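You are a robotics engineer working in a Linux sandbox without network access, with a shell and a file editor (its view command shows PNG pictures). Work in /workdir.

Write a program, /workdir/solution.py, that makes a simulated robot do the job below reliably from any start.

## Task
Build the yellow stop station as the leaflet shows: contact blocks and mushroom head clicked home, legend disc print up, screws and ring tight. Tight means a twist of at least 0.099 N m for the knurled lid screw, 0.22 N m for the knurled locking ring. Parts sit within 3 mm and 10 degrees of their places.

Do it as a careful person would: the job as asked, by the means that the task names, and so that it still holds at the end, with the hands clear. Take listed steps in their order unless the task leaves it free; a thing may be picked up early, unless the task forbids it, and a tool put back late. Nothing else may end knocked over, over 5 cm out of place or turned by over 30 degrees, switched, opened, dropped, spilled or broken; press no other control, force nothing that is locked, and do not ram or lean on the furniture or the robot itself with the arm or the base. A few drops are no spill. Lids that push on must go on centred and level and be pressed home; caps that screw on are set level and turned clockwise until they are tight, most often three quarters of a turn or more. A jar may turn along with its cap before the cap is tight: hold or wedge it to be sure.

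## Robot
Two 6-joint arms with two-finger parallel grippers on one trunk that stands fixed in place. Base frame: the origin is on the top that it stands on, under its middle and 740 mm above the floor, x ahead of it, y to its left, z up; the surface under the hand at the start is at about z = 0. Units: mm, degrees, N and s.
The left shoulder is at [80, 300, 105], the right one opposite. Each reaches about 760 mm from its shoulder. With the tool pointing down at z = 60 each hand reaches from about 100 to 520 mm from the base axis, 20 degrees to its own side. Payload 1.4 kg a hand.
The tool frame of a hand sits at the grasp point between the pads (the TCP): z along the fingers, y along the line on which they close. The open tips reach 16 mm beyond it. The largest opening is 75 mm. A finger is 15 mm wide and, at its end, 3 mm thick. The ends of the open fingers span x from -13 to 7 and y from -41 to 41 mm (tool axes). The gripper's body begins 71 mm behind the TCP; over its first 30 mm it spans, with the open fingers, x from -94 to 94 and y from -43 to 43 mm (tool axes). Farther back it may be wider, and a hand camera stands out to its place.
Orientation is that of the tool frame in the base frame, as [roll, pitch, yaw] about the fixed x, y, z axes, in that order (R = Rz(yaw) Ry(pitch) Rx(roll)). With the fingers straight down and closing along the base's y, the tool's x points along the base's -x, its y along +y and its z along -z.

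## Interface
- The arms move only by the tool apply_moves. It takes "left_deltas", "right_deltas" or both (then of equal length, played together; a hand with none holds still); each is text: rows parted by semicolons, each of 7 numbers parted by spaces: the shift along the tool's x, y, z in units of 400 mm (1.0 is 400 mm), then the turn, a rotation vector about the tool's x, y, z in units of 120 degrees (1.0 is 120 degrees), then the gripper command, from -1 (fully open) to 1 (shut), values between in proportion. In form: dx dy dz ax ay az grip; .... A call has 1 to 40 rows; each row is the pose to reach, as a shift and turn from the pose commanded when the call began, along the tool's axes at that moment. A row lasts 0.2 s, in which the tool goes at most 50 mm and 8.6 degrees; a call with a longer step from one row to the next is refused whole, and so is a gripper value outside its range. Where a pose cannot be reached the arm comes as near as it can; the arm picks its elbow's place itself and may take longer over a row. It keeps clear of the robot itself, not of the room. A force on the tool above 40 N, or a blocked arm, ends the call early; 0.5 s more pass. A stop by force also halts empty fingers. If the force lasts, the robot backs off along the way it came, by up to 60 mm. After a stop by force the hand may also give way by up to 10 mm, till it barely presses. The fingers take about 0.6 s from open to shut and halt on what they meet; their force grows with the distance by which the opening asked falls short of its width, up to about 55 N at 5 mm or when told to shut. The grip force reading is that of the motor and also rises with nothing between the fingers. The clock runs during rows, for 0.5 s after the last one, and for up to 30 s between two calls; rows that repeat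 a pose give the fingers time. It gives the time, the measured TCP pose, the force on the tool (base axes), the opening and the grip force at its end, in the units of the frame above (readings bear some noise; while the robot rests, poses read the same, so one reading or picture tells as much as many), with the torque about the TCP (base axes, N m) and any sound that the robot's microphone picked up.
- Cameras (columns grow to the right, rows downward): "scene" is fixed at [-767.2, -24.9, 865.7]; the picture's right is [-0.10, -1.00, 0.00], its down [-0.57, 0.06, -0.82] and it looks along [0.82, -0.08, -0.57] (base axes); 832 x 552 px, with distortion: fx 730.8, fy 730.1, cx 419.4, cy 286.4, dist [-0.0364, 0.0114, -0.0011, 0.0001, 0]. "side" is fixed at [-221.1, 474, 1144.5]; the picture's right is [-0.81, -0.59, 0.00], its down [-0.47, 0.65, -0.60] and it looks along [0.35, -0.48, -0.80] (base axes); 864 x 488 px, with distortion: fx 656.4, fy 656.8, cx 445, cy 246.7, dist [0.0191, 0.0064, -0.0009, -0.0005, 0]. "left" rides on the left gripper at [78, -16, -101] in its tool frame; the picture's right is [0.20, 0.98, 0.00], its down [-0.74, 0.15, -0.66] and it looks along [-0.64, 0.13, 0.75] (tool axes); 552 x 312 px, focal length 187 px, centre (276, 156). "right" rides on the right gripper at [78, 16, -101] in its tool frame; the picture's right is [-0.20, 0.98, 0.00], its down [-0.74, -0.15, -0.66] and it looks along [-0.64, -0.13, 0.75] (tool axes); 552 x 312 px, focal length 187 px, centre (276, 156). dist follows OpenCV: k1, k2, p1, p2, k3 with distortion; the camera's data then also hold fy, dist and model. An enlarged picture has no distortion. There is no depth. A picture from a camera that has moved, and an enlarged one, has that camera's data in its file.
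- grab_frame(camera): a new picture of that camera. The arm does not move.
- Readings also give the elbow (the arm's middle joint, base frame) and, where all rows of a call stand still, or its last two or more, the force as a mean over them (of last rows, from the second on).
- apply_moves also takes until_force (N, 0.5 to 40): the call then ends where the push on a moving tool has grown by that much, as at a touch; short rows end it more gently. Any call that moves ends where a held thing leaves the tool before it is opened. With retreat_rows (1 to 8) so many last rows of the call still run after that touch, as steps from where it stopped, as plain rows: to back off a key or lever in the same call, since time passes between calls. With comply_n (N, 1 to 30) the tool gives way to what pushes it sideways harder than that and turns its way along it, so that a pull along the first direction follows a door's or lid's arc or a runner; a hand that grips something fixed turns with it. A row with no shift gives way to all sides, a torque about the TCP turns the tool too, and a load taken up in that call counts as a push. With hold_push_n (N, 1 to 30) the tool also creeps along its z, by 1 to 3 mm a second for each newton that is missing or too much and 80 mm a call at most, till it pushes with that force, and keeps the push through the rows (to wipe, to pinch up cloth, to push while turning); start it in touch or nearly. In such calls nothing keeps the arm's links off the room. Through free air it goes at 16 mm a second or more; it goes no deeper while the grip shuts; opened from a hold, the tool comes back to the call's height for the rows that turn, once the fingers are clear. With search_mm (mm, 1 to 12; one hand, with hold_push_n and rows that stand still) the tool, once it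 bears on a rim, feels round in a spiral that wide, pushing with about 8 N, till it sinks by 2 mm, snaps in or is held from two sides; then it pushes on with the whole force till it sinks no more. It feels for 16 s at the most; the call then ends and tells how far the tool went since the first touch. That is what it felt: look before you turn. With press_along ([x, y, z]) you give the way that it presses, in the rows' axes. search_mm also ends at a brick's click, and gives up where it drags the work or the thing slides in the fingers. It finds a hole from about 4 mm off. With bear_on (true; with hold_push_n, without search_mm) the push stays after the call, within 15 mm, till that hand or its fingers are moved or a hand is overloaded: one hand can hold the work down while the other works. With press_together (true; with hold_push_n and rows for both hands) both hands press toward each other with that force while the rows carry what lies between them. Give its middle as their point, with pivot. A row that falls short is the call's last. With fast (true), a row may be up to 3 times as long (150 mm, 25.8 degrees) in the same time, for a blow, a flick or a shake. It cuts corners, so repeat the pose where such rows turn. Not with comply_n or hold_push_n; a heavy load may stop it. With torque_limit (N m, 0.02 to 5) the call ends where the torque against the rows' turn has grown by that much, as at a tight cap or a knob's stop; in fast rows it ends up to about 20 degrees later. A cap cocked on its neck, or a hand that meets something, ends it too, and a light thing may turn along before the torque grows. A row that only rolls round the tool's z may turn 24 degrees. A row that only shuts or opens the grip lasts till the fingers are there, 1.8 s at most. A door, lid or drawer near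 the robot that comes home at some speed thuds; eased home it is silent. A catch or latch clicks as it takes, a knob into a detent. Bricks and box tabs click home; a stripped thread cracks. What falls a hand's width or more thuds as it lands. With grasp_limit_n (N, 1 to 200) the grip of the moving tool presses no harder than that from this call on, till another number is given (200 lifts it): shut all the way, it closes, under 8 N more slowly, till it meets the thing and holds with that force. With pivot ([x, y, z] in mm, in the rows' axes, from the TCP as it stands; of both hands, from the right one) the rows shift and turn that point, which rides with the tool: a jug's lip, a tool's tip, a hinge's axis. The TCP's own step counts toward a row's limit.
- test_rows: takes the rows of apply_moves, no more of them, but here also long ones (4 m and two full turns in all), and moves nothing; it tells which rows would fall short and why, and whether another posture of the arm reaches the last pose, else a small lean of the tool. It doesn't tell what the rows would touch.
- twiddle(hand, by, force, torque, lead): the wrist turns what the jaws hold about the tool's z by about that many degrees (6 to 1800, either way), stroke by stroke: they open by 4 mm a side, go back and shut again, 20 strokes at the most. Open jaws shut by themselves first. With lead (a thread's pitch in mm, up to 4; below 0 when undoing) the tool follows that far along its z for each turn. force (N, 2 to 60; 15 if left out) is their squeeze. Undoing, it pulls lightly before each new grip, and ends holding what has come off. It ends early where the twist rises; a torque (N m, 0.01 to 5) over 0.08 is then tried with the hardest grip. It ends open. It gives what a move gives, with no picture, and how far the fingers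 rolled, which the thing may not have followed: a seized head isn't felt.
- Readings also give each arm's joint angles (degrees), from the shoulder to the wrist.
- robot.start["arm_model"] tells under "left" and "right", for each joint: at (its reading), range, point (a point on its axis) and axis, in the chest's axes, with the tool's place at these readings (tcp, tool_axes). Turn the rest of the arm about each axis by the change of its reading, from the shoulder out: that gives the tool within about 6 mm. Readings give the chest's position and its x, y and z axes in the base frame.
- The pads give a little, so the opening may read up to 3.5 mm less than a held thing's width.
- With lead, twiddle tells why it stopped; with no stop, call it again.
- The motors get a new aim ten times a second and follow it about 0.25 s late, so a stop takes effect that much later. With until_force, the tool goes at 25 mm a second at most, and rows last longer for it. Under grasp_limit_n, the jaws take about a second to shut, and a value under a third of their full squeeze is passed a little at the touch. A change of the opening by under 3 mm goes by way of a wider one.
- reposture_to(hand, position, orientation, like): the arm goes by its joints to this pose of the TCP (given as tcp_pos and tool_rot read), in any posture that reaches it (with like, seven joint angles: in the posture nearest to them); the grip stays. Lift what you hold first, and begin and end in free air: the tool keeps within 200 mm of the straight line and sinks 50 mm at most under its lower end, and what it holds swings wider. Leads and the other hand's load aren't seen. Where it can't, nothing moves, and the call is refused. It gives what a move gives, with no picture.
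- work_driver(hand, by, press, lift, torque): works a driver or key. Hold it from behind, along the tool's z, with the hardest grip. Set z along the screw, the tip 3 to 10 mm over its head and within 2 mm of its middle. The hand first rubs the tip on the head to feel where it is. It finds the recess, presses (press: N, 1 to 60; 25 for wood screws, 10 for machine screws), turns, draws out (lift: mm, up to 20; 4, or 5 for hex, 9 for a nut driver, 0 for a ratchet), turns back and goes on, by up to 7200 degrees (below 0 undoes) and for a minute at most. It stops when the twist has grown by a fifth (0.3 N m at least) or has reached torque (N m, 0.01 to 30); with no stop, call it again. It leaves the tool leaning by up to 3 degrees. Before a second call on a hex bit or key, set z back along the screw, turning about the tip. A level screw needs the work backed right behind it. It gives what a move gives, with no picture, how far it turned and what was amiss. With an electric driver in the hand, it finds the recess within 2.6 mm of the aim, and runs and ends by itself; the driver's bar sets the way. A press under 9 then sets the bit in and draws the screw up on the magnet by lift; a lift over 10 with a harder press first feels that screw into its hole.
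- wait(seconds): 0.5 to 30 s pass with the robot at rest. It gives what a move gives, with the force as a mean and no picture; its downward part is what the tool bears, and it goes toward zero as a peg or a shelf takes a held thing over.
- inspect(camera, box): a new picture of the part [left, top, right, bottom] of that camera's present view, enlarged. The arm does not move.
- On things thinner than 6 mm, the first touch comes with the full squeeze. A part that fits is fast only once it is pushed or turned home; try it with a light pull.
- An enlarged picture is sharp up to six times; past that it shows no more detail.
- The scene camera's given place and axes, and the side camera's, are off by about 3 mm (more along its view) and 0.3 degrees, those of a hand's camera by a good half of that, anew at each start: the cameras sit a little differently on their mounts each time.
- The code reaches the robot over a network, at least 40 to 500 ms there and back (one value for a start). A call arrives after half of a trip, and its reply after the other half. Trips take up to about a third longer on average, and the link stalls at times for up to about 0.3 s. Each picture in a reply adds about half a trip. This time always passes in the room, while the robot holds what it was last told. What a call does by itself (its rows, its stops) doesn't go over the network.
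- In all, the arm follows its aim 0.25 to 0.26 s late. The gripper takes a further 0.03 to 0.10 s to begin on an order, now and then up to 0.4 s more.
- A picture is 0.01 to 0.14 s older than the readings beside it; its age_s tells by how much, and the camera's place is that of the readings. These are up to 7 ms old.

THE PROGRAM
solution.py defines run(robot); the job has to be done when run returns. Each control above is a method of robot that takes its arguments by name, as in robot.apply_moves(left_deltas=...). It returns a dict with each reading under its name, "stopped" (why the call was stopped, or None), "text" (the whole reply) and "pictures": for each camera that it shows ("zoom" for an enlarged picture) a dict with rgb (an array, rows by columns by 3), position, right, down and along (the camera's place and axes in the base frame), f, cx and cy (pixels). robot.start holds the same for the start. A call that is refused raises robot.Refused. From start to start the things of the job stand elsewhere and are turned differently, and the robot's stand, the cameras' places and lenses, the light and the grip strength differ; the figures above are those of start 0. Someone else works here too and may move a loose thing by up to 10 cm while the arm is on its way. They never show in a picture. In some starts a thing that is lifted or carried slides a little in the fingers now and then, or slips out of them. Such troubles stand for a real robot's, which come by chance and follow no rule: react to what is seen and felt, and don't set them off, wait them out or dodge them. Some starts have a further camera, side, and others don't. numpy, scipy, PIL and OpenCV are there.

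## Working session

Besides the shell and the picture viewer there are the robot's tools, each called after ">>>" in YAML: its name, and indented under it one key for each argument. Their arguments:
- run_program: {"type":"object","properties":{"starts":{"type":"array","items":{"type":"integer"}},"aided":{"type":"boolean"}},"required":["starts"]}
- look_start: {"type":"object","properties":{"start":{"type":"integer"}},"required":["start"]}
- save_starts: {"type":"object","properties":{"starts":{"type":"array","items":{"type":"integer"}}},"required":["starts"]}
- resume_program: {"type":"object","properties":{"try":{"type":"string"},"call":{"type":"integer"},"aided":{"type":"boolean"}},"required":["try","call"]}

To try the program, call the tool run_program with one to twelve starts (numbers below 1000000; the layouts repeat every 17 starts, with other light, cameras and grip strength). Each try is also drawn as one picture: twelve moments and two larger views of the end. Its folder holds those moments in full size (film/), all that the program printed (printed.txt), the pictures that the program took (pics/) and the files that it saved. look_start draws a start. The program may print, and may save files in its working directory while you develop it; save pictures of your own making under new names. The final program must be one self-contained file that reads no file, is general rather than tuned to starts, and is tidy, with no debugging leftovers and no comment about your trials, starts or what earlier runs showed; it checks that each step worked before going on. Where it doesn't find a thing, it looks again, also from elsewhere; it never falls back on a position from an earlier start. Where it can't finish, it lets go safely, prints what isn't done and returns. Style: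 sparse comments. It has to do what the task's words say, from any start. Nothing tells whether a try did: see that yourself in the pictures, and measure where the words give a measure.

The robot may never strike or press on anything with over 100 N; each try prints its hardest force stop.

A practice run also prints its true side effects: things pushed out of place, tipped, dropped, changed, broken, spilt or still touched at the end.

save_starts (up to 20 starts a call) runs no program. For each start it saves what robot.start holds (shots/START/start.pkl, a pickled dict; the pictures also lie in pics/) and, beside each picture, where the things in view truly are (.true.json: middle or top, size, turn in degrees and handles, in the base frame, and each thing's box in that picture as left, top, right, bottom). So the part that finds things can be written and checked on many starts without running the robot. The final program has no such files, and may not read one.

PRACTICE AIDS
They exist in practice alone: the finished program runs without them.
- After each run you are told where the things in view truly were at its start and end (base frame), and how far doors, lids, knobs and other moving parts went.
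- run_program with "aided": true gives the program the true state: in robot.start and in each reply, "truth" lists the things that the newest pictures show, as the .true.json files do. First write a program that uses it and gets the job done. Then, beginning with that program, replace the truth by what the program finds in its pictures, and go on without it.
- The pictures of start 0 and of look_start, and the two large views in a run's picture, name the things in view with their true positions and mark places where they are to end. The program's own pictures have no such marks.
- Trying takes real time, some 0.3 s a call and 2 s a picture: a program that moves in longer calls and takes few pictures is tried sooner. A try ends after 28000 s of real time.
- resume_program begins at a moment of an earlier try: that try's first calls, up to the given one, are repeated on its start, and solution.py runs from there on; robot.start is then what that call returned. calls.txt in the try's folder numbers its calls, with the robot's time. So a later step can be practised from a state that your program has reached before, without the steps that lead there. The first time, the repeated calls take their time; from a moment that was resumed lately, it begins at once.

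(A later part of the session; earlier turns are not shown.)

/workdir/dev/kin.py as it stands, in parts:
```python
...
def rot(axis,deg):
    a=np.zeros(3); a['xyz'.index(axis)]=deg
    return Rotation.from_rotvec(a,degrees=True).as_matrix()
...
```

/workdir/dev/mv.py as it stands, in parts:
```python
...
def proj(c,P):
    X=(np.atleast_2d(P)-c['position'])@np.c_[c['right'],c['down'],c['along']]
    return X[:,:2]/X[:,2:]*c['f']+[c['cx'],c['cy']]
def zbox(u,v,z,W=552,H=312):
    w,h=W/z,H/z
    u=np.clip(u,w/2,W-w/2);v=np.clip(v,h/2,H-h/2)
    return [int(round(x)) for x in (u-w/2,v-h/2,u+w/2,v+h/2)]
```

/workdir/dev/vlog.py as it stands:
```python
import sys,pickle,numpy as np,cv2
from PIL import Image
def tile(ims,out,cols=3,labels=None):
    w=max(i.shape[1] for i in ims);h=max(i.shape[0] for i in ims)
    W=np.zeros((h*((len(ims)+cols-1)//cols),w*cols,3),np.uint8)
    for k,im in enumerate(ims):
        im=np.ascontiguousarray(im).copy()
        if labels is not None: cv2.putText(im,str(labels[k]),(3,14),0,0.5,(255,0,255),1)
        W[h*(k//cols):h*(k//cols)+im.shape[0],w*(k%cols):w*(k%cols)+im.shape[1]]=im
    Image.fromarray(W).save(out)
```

View /tmp/a.png

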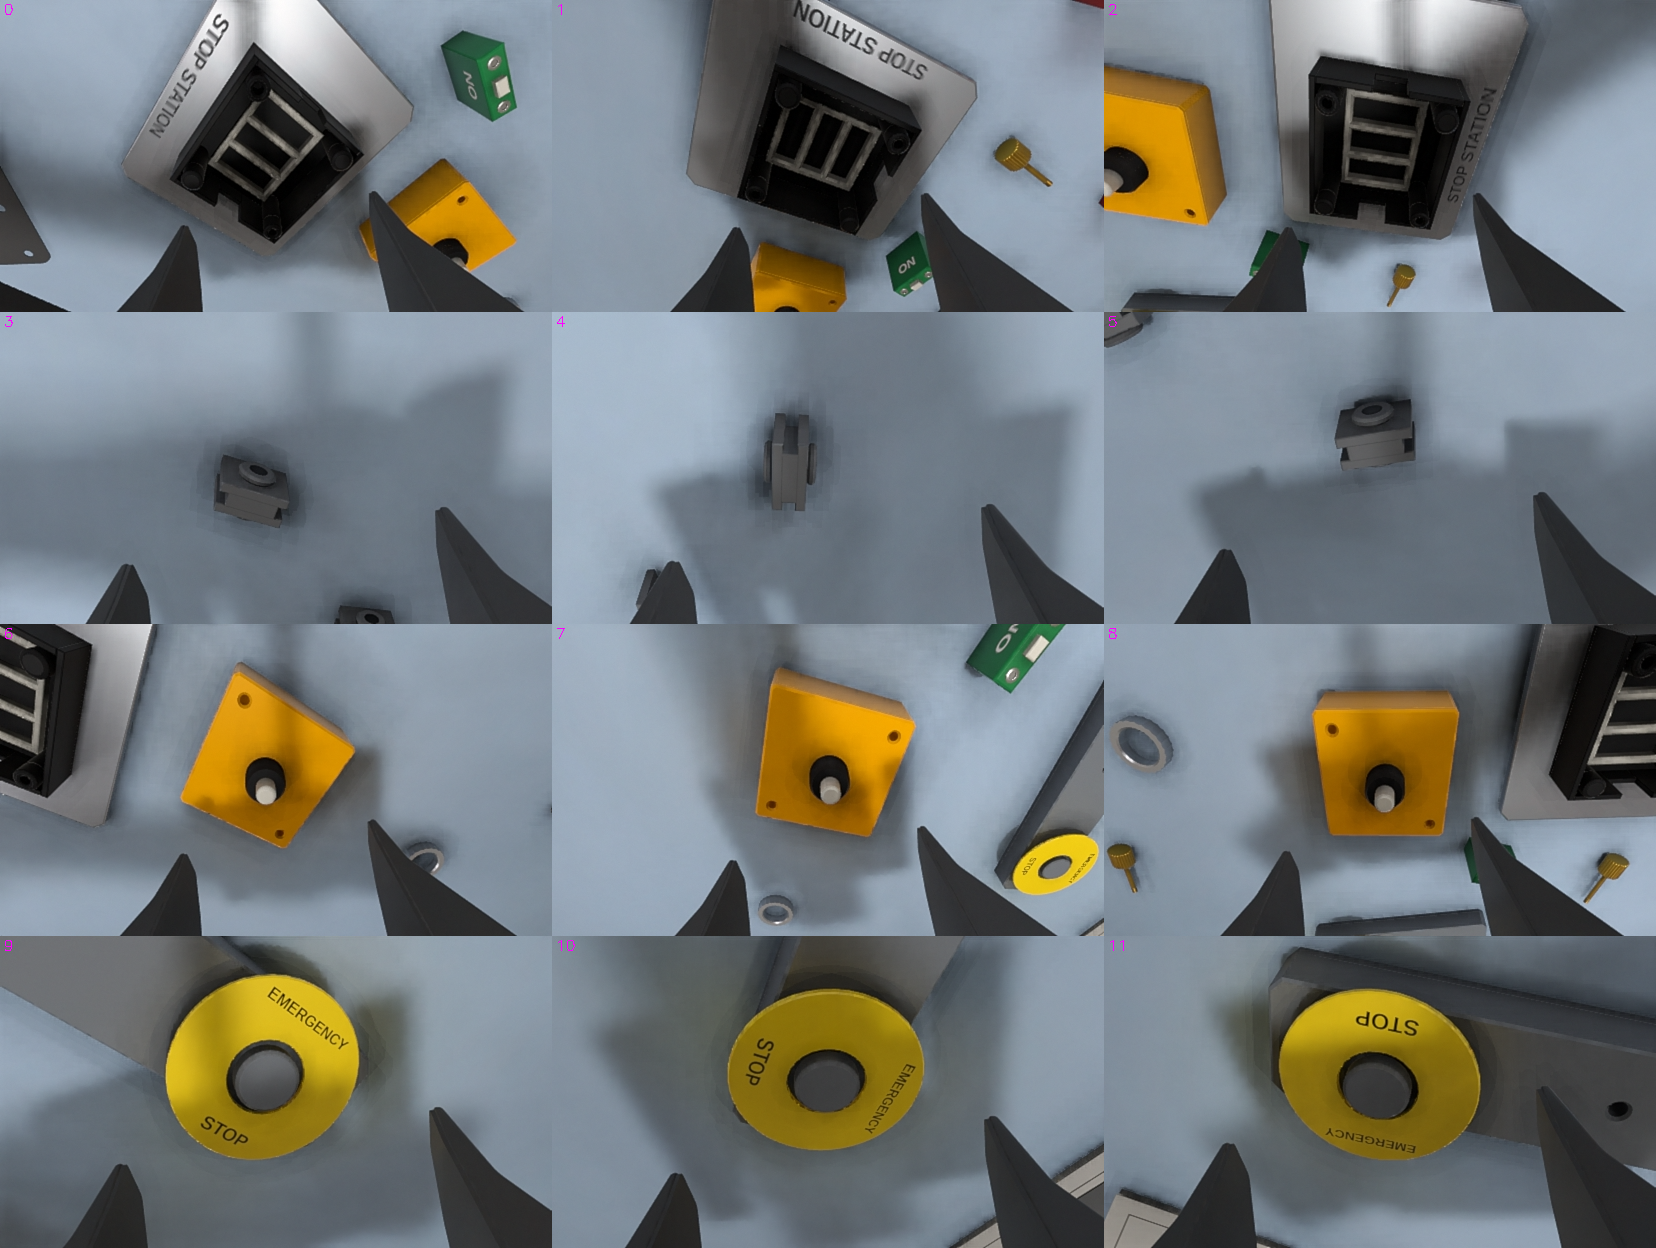

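View /tmp/b.png

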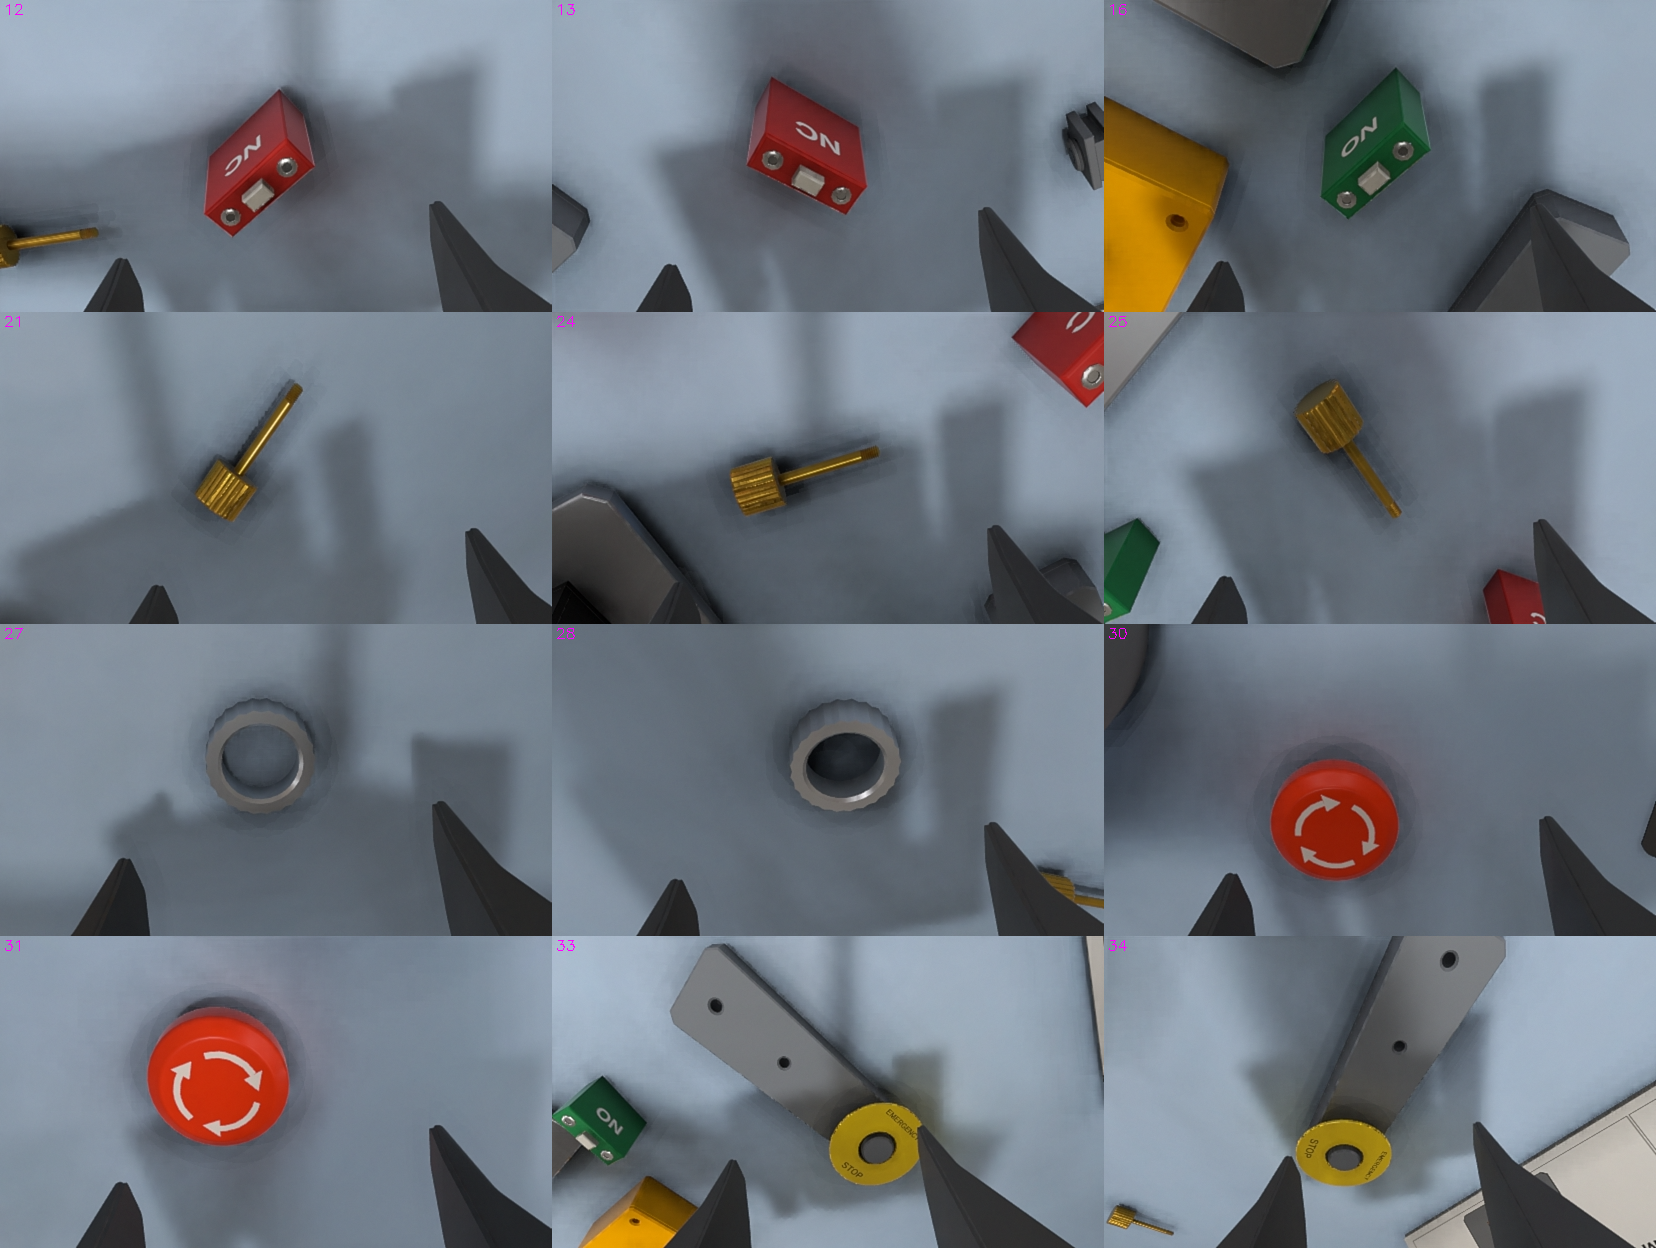

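```bash
cd /workdir; cat > solution.py <<'EOF'
import sys;sys.path.insert(0,'/workdir/dev')
from mv import *
def run(robot):
    log=[]
    for t in robot.start['truth']:
        for cam in ('scene','side'):
            c=robot.start['pictures'].get(cam)
            if c is None: continue
            H,W=c['rgb'].shape[:2]
            P=[t['centre']]
            if 'leaflet' in t['name']:
                if cam=='side': continue
                R=rot('z',t['yaw']);P=[t['centre']+R@[x,y,z] for x in(-100,100) for y,z in((-40,-60),(20,50))]
            for p in P:
                u,v=proj(c,p)[0]
                if not(0<u<W and 0<v<H): continue
                z=robot.inspect(camera=cam,box=zbox(u,v,4.5 if 'leaflet' in t['name'] else 6,W,H))['pictures']['zoom']
                log.append(dict(t=t,cam=cam,zoom=z))
    pickle.dump(log,open('log.pkl','wb'))
EOF
```

```text
(no output)
```

>>> run_program:
  starts: [4,9,15]
  aided: true

```text
start 4: the program ran to its end; ended at 7 s after 30 calls; force stops 0; side effects: none; picture: runs/005_start4/film.png
truly, at the start (base frame, mm): stop station base middle [367.0, -121.0, 24.0], turned -129.0 degrees; cable grommet middle [190.0, 2.0, 10.0], turned 159.0 degrees; cable grommet middle [182.0, -50.0, 10.0], turned 105.0 degrees; stop station lid middle [224.0, -216.0, 30.0], turned 15.0 degrees; legend disc middle [590.0, -229.0, 31.0], turned -26.0 degrees; contact block middle [87.0, 70.0, 22.0], turned -44.0 degrees; contact block middle [264.0, -42.0, 22.0], turned 40.0 degrees; contact block middle [384.0, -244.0, 22.0], turned -48.0 degrees; knurled lid screw middle [319.0, -476.0, 8.0], turned 154.0 degrees; knurled lid screw middle [408.0, -357.0, 8.0], turned -87.0 degrees; knurled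 locking ring middle [537.0, -454.0, 5.0], turned 114.0 degrees; mushroom head middle [266.0, 26.0, 11.0], turned -131.0 degrees; screw holder middle [549.0, -209.0, 18.0], turned -26.0 degrees; stop station leaflet middle [520.0, 67.0, 133.0], turned -44.0 degrees
truly, at the end (base frame, mm): stop station base middle [367.0, -121.0, 24.0], turned -129.0 degrees; cable grommet middle [190.0, 2.0, 10.0], turned 159.0 degrees; cable grommet middle [182.0, -50.0, 10.0], turned 105.0 degrees; stop station lid middle [224.0, -216.0, 30.0], turned 15.0 degrees; legend disc middle [590.0, -229.0, 31.0], turned -26.0 degrees; contact block middle [87.0, 70.0, 22.0], turned -44.0 degrees; contact block middle [264.0, -42.0, 22.0], turned 40.0 degrees; contact block middle [384.0, -244.0, 22.0], turned -48.0 degrees; knurled lid screw middle [319.0, -476.0, 8.0], turned 154.0 degrees; knurled lid screw middle [408.0, -357.0, 8.0], turned -87.0 degrees; knurled locking ring middle [537.0, -454.0, 5.0], turned 114.0 degrees; mushroom head middle [266.0, 26.0, 11.0], turned -131.0 degrees; screw holder middle [549.0, -209.0, 18.0], turned -26.0 degrees; stop station leaflet middle [520.0, 67.0, 133.0], turned -44.0 degrees

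start 9: the program ran to its end; ended at 10 s after 30 calls; force stops 0; side effects: none; picture: runs/005_start9/film.png
truly, at the start (base frame, mm): stop station base middle [305.0, 83.0, 24.0], turned 73.0 degrees; cable grommet middle [451.0, 148.0, 10.0], turned 71.0 degrees; cable grommet middle [204.0, 317.0, 10.0], turned -145.0 degrees; stop station lid middle [321.0, -208.0, 30.0], turned -87.0 degrees; legend disc middle [453.0, -119.0, 31.0], turned -85.0 degrees; contact block middle [204.0, 253.0, 22.0], turned 163.0 degrees; contact block middle [288.0, 380.0, 22.0], turned 149.0 degrees; contact block middle [186.0, -1.0, 22.0], turned -28.0 degrees; knurled lid screw middle [440.0, 106.0, 8.0], turned -76.0 degrees; knurled lid screw middle [155.0, -189.0, 8.0], turned -28.0 degrees; knurled locking ring middle [343.0, -96.0, 5.0], turned 64.0 degrees; mushroom head middle [176.0, 378.0, 11.0], turned 47.0 degrees; screw holder middle [448.0, -74.0, 18.0], turned -85.0 degrees; stop station leaflet middle [610.0, 84.0, 133.0], turned -89.0 degrees
truly, at the end (base frame, mm): stop station base middle [305.0, 83.0, 24.0], turned 73.0 degrees; cable grommet middle [451.0, 148.0, 10.0], turned 71.0 degrees; cable grommet middle [204.0, 317.0, 10.0], turned -145.0 degrees; stop station lid middle [321.0, -208.0, 30.0], turned -87.0 degrees; legend disc middle [453.0, -119.0, 31.0], turned -85.0 degrees; contact block middle [204.0, 253.0, 22.0], turned 163.0 degrees; contact block middle [288.0, 380.0, 22.0], turned 149.0 degrees; contact block middle [186.0, -1.0, 22.0], turned -28.0 degrees; knurled lid screw middle [440.0, 106.0, 8.0], turned -76.0 degrees; knurled lid screw middle [155.0, -189.0, 8.0], turned -28.0 degrees;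 knurled locking ring middle [343.0, -96.0, 5.0], turned 64.0 degrees; mushroom head middle [176.0, 378.0, 11.0], turned 47.0 degrees; screw holder middle [448.0, -74.0, 18.0], turned -85.0 degrees; stop station leaflet middle [610.0, 84.0, 133.0], turned -89.0 degrees

start 15: the program ran to its end; ended at 16 s after 30 calls; force stops 0; side effects: none; picture: runs/005_start15/film.png
truly, at the start (base frame, mm): stop station base middle [378.0, -187.0, 24.0], turned -45.0 degrees; cable grommet middle [547.0, -156.0, 10.0], turned 147.0 degrees; cable grommet middle [410.0, -46.0, 10.0], turned 10.0 degrees; stop station lid middle [417.0, -453.0, 30.0], turned -19.0 degrees; legend disc middle [577.0, -294.0, 31.0], turned -40.0 degrees; contact block middle [236.0, -14.0, 22.0], turned 112.0 degrees; contact block middle [501.0, -129.0, 22.0], turned -10.0 degrees; contact block middle [439.0, -90.0, 22.0], turned 98.0 degrees; knurled lid screw middle [314.0, -106.0, 8.0], turned 143.0 degrees; knurled lid screw middle [733.0, -292.0, 8.0], turned 148.0 degrees; knurled locking ring middle [536.0, -363.0, 5.0], turned 159.0 degrees; mushroom head middle [344.0, -14.0, 11.0], turned -171.0 degrees; screw holder middle [542.0, -265.0, 18.0], turned -40.0 degrees; stop station leaflet middle [610.0, -31.0, 133.0], turned -48.0 degrees
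truly, at the end (base frame, mm): stop station base middle [378.0, -187.0, 24.0], turned -45.0 degrees; cable grommet middle [547.0, -156.0, 10.0], turned 147.0 degrees; cable grommet middle [410.0, -46.0, 10.0], turned 10.0 degrees; stop station lid middle [417.0, -453.0, 30.0], turned -19.0 degrees; legend disc middle [577.0, -294.0, 31.0], turned -40.0 degrees; contact block middle [236.0, -14.0, 22.0], turned 112.0 degrees; contact block middle [501.0, -129.0, 22.0], turned -10.0 degrees; contact block middle [439.0, -90.0, 22.0], turned 98.0 degrees; knurled lid screw middle [314.0, -106.0, 8.0], turned 143.0 degrees; knurled lid screw middle [733.0, -292.0, 8.0], turned 148.0 degrees; knurled locking ring middle [536.0, -363.0, 5.0], turned 159.0 degrees; mushroom head middle [344.0, -14.0, 11.0], turned -171.0 degrees; screw holder middle [542.0, -265.0, 18.0], turned -40.0 degrees; stop station leaflet middle [610.0, -31.0, 133.0], turned -48.0 degrees
```

```bash
cd /workdir; python3 - <<'EOF'
import sys;sys.path.insert(0,'dev')
from vlog import *
from mv import *
L=pickle.load(open('runs/005_start9/log.pkl','rb'))
tile([l['zoom']['rgb'] for l in L if 'leaf' in l['t']['name']],'/tmp/a.png',2)
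ims=[];lab=[]
for s in (4,9,15):
  L=pickle.load(open(f'runs/005_start{s}/log.pkl','rb'))
  for i,l in enumerate(L):
    n=l['t']['name']
    if any(k in n for k in('grommet','mush','ring','lid screw')) and (l['cam']=='scene' or 'mush' in n):
        u,v=proj(l['zoom'],l['t']['centre'])[0].astype(int)
        im=np.pad(l['zoom']['rgb'],((110,110),(110,110),(0,0)))[v:v+220,u:u+220]
        ims.append(im);lab.append(f'{s}:{i}')
tile(ims,'/tmp/b.png',7,lab)
EOF
```

```text
(no output)
```

View /tmp/a.png

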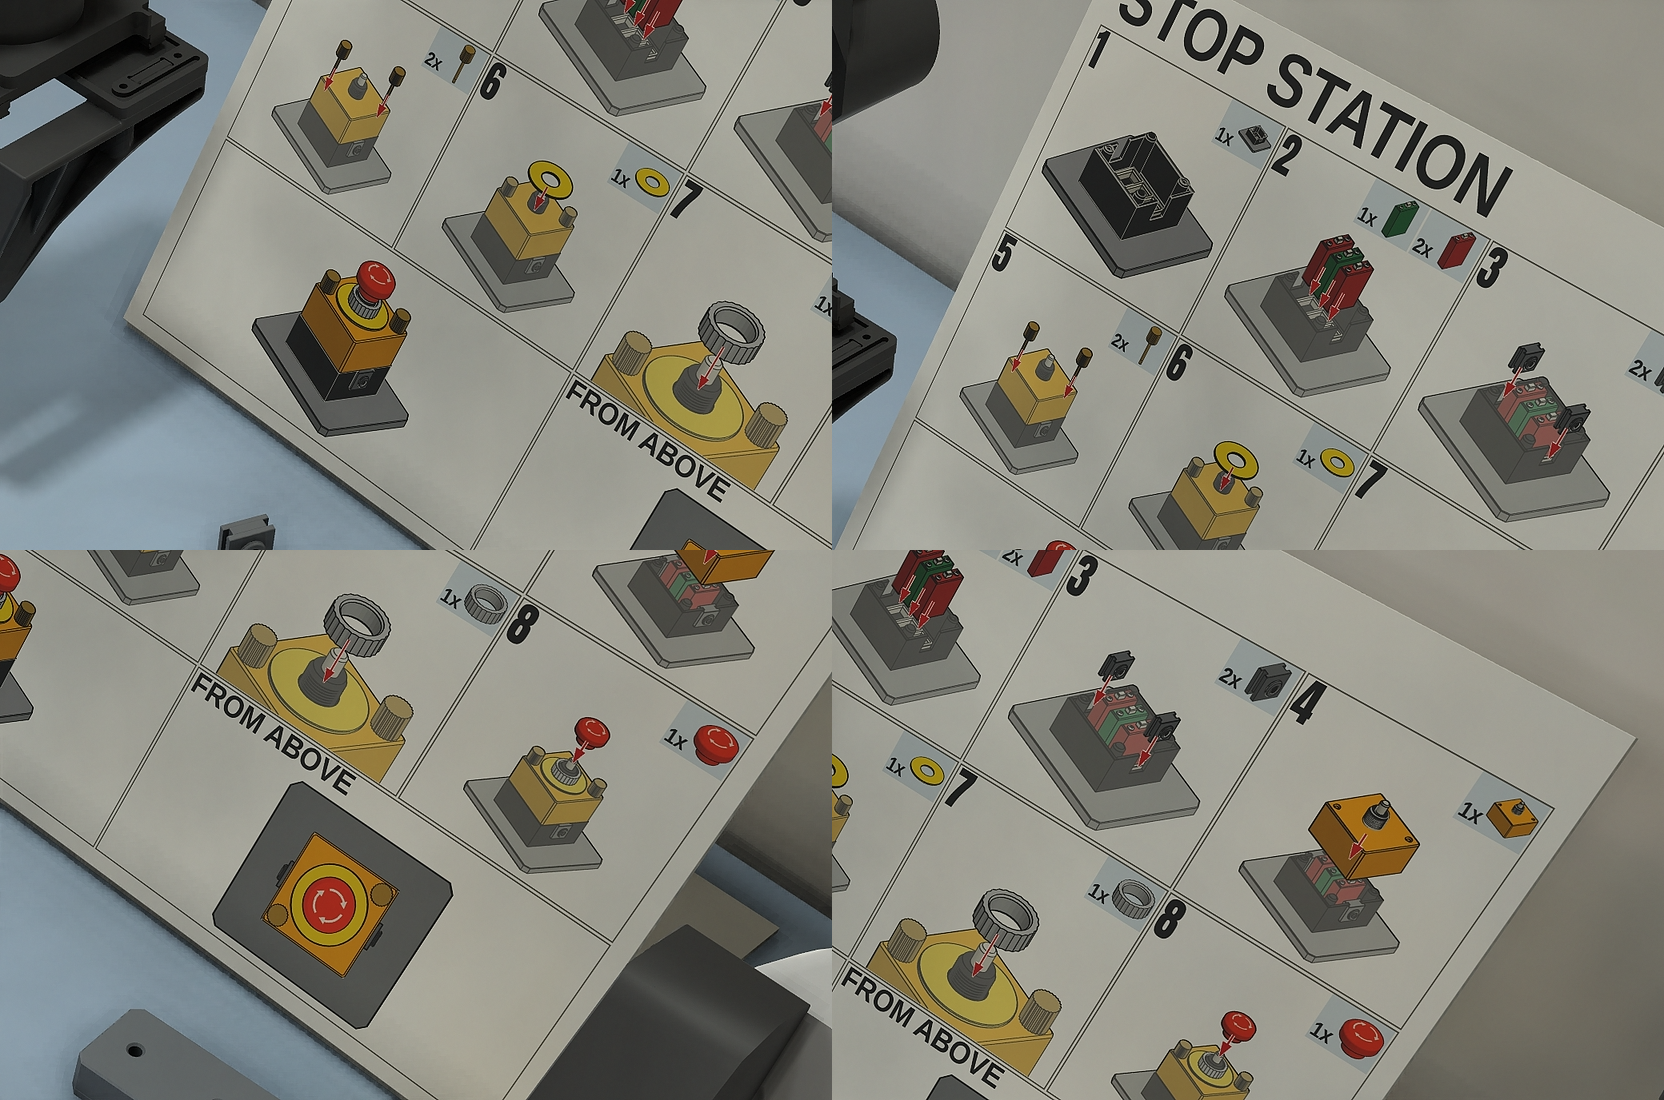

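View /tmp/b.png

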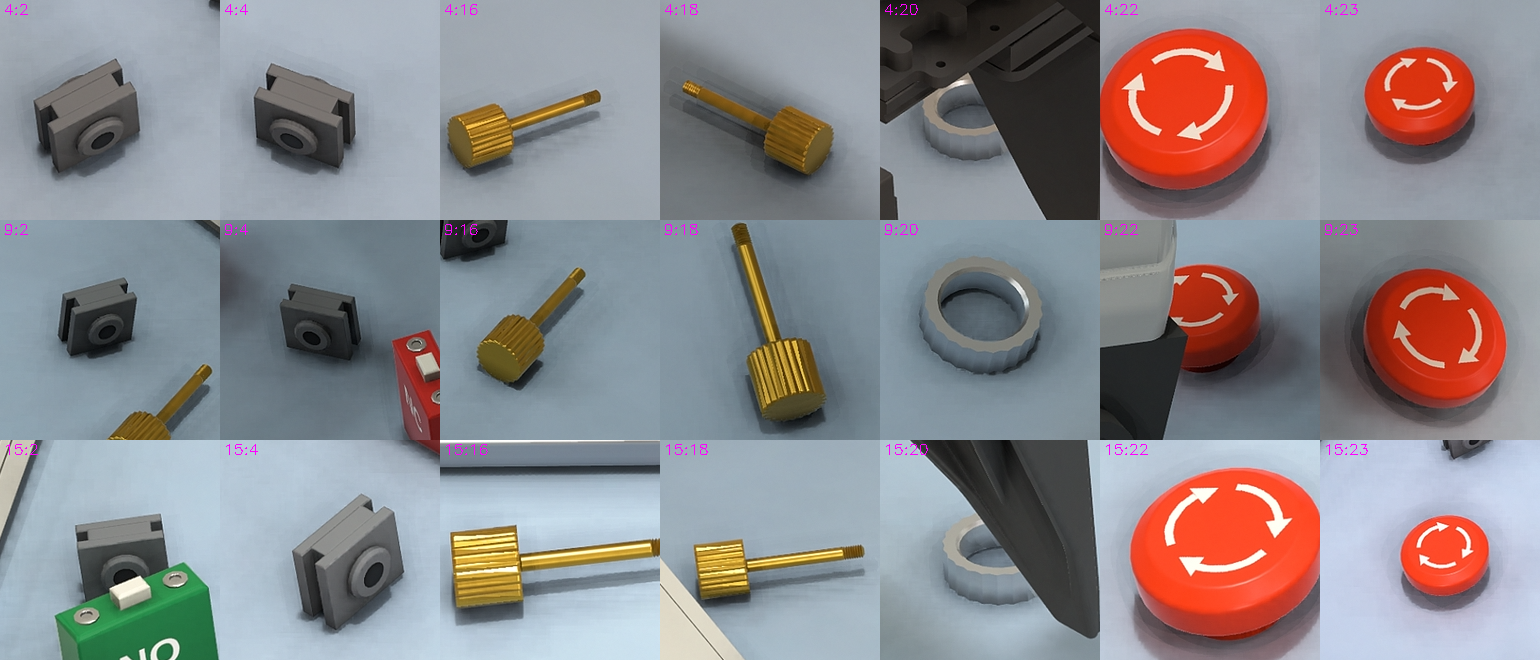

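```bash
cd /workdir; python3 - <<'EOF'
import sys;sys.path.insert(0,'dev')
from vlog import *
from mv import *
ims=[];lab=[]
for s,i in ((4,0),(15,0),(9,0),(4,6)):
  L=pickle.load(open(f'runs/005_start{s}/log.pkl','rb'))
  im=L[i]['zoom']['rgb'];ims.append((255*(im/255.)**(0.55 if i==0 else 1)).astype(np.uint8));lab.append(f'{s}:{i}')
tile(ims,'/tmp/b.png',2,lab)
EOF
```

```text
(no output)
```

View /tmp/b.png

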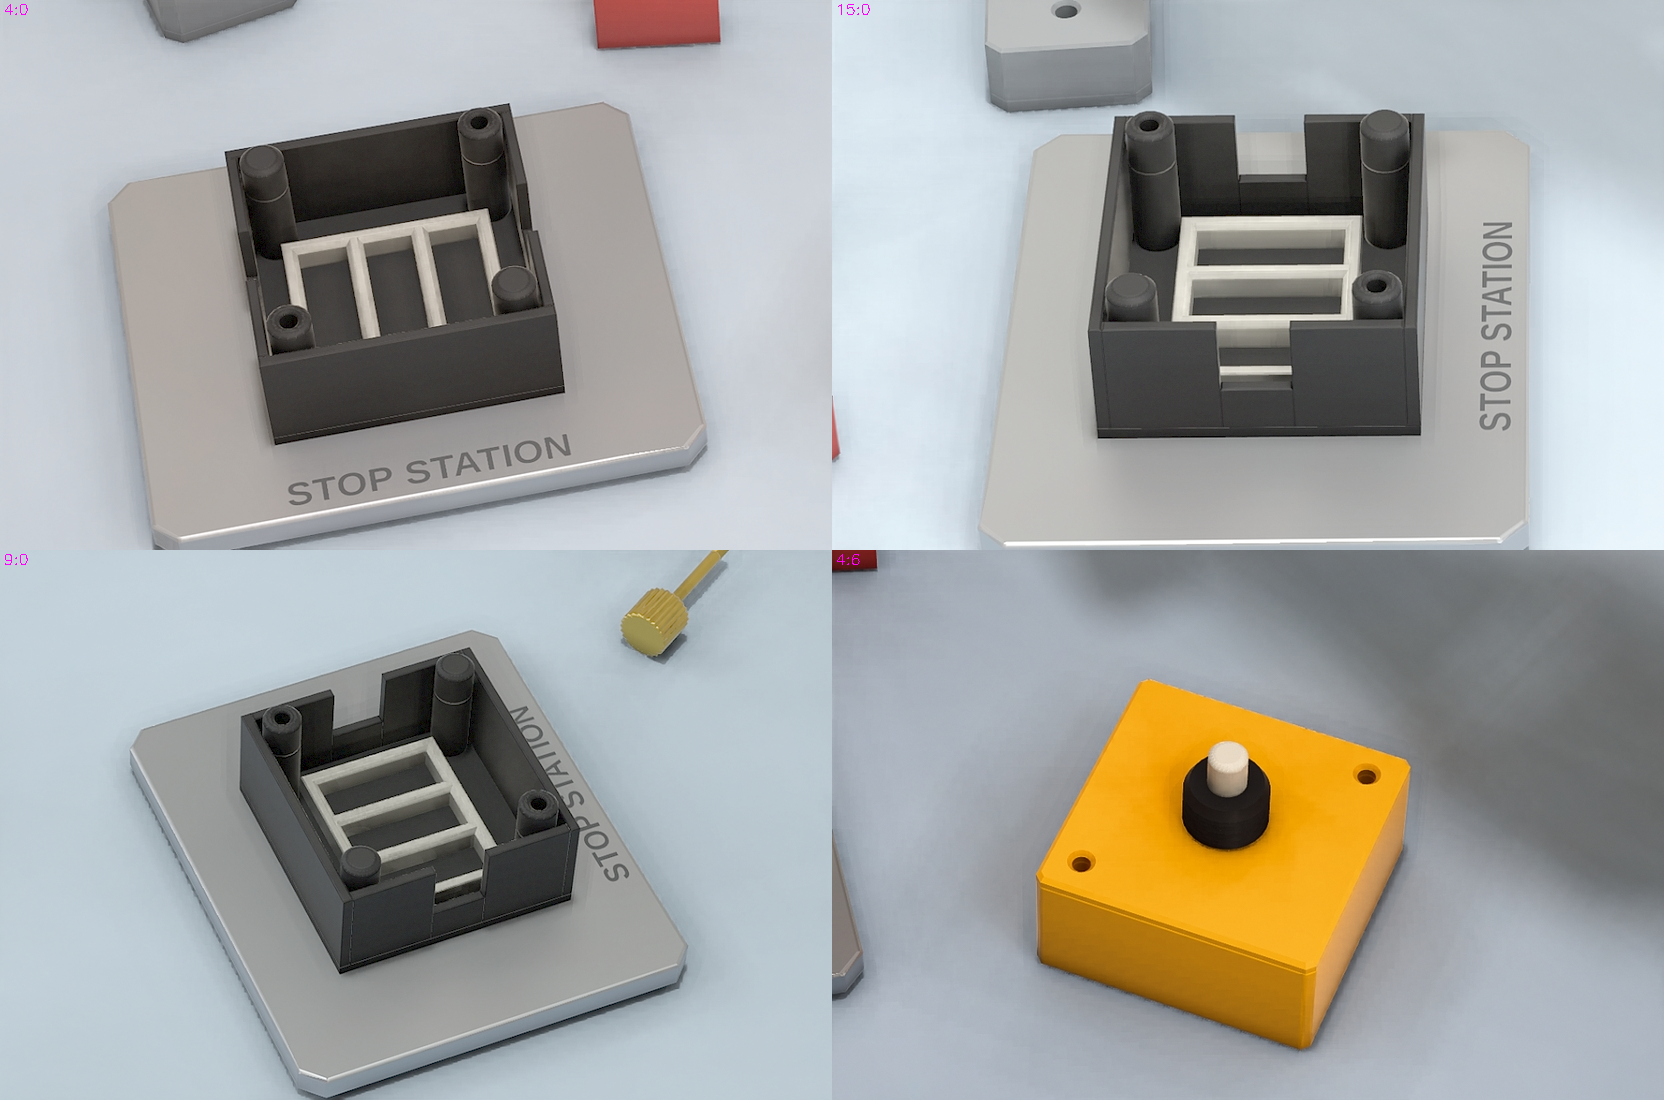

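```bash
cd /workdir
python3 - <<'EOF'
import sys;sys.path.insert(0,'dev')
from vlog import *
from mv import *
L=pickle.load(open('runs/004_start14/log.pkl','rb'))
im=L[13]['zoom']['rgb'];print(im[150,190:206]);print(L[8]['zoom']['rgb'][140,208:222].T)
a=cv2.resize(im[70:220,180:330],None,fx=4,fy=4,interpolation=0)
b=cv2.resize(L[3]['zoom']['rgb'][110:260,180:330],None,fx=4,fy=4,interpolation=0)
c=cv2.resize(L[2]['zoom']['rgb'][50:200,200:350],None,fx=4,fy=4,interpolation=0)
tile([a,b,c],'/tmp/a.png')
EOF
```

```text
[[ 75  79  87]
 [ 75  79  87]
 [ 76  79  87]
 [ 75  78  86]
 [ 77  78  86]
 [ 79  73  81]
 [100  82  90]
 [122  91  99]
 [123  84  92]
 [122  81  88]
 [124  81  89]
 [129  80  87]
 [115  58  61]
 [ 92  23  23]
 [ 99  19  17]
 [111  24  20]]
[[ 68  68  68  68  64  67  83 123 140 164 164 164 163 165]
 [ 64  64  64  64  59  58  62  86  90 108 106 105 105 107]
 [ 58  57  57  58  53  47  39  39  18  16   3   0   0   1]]
```

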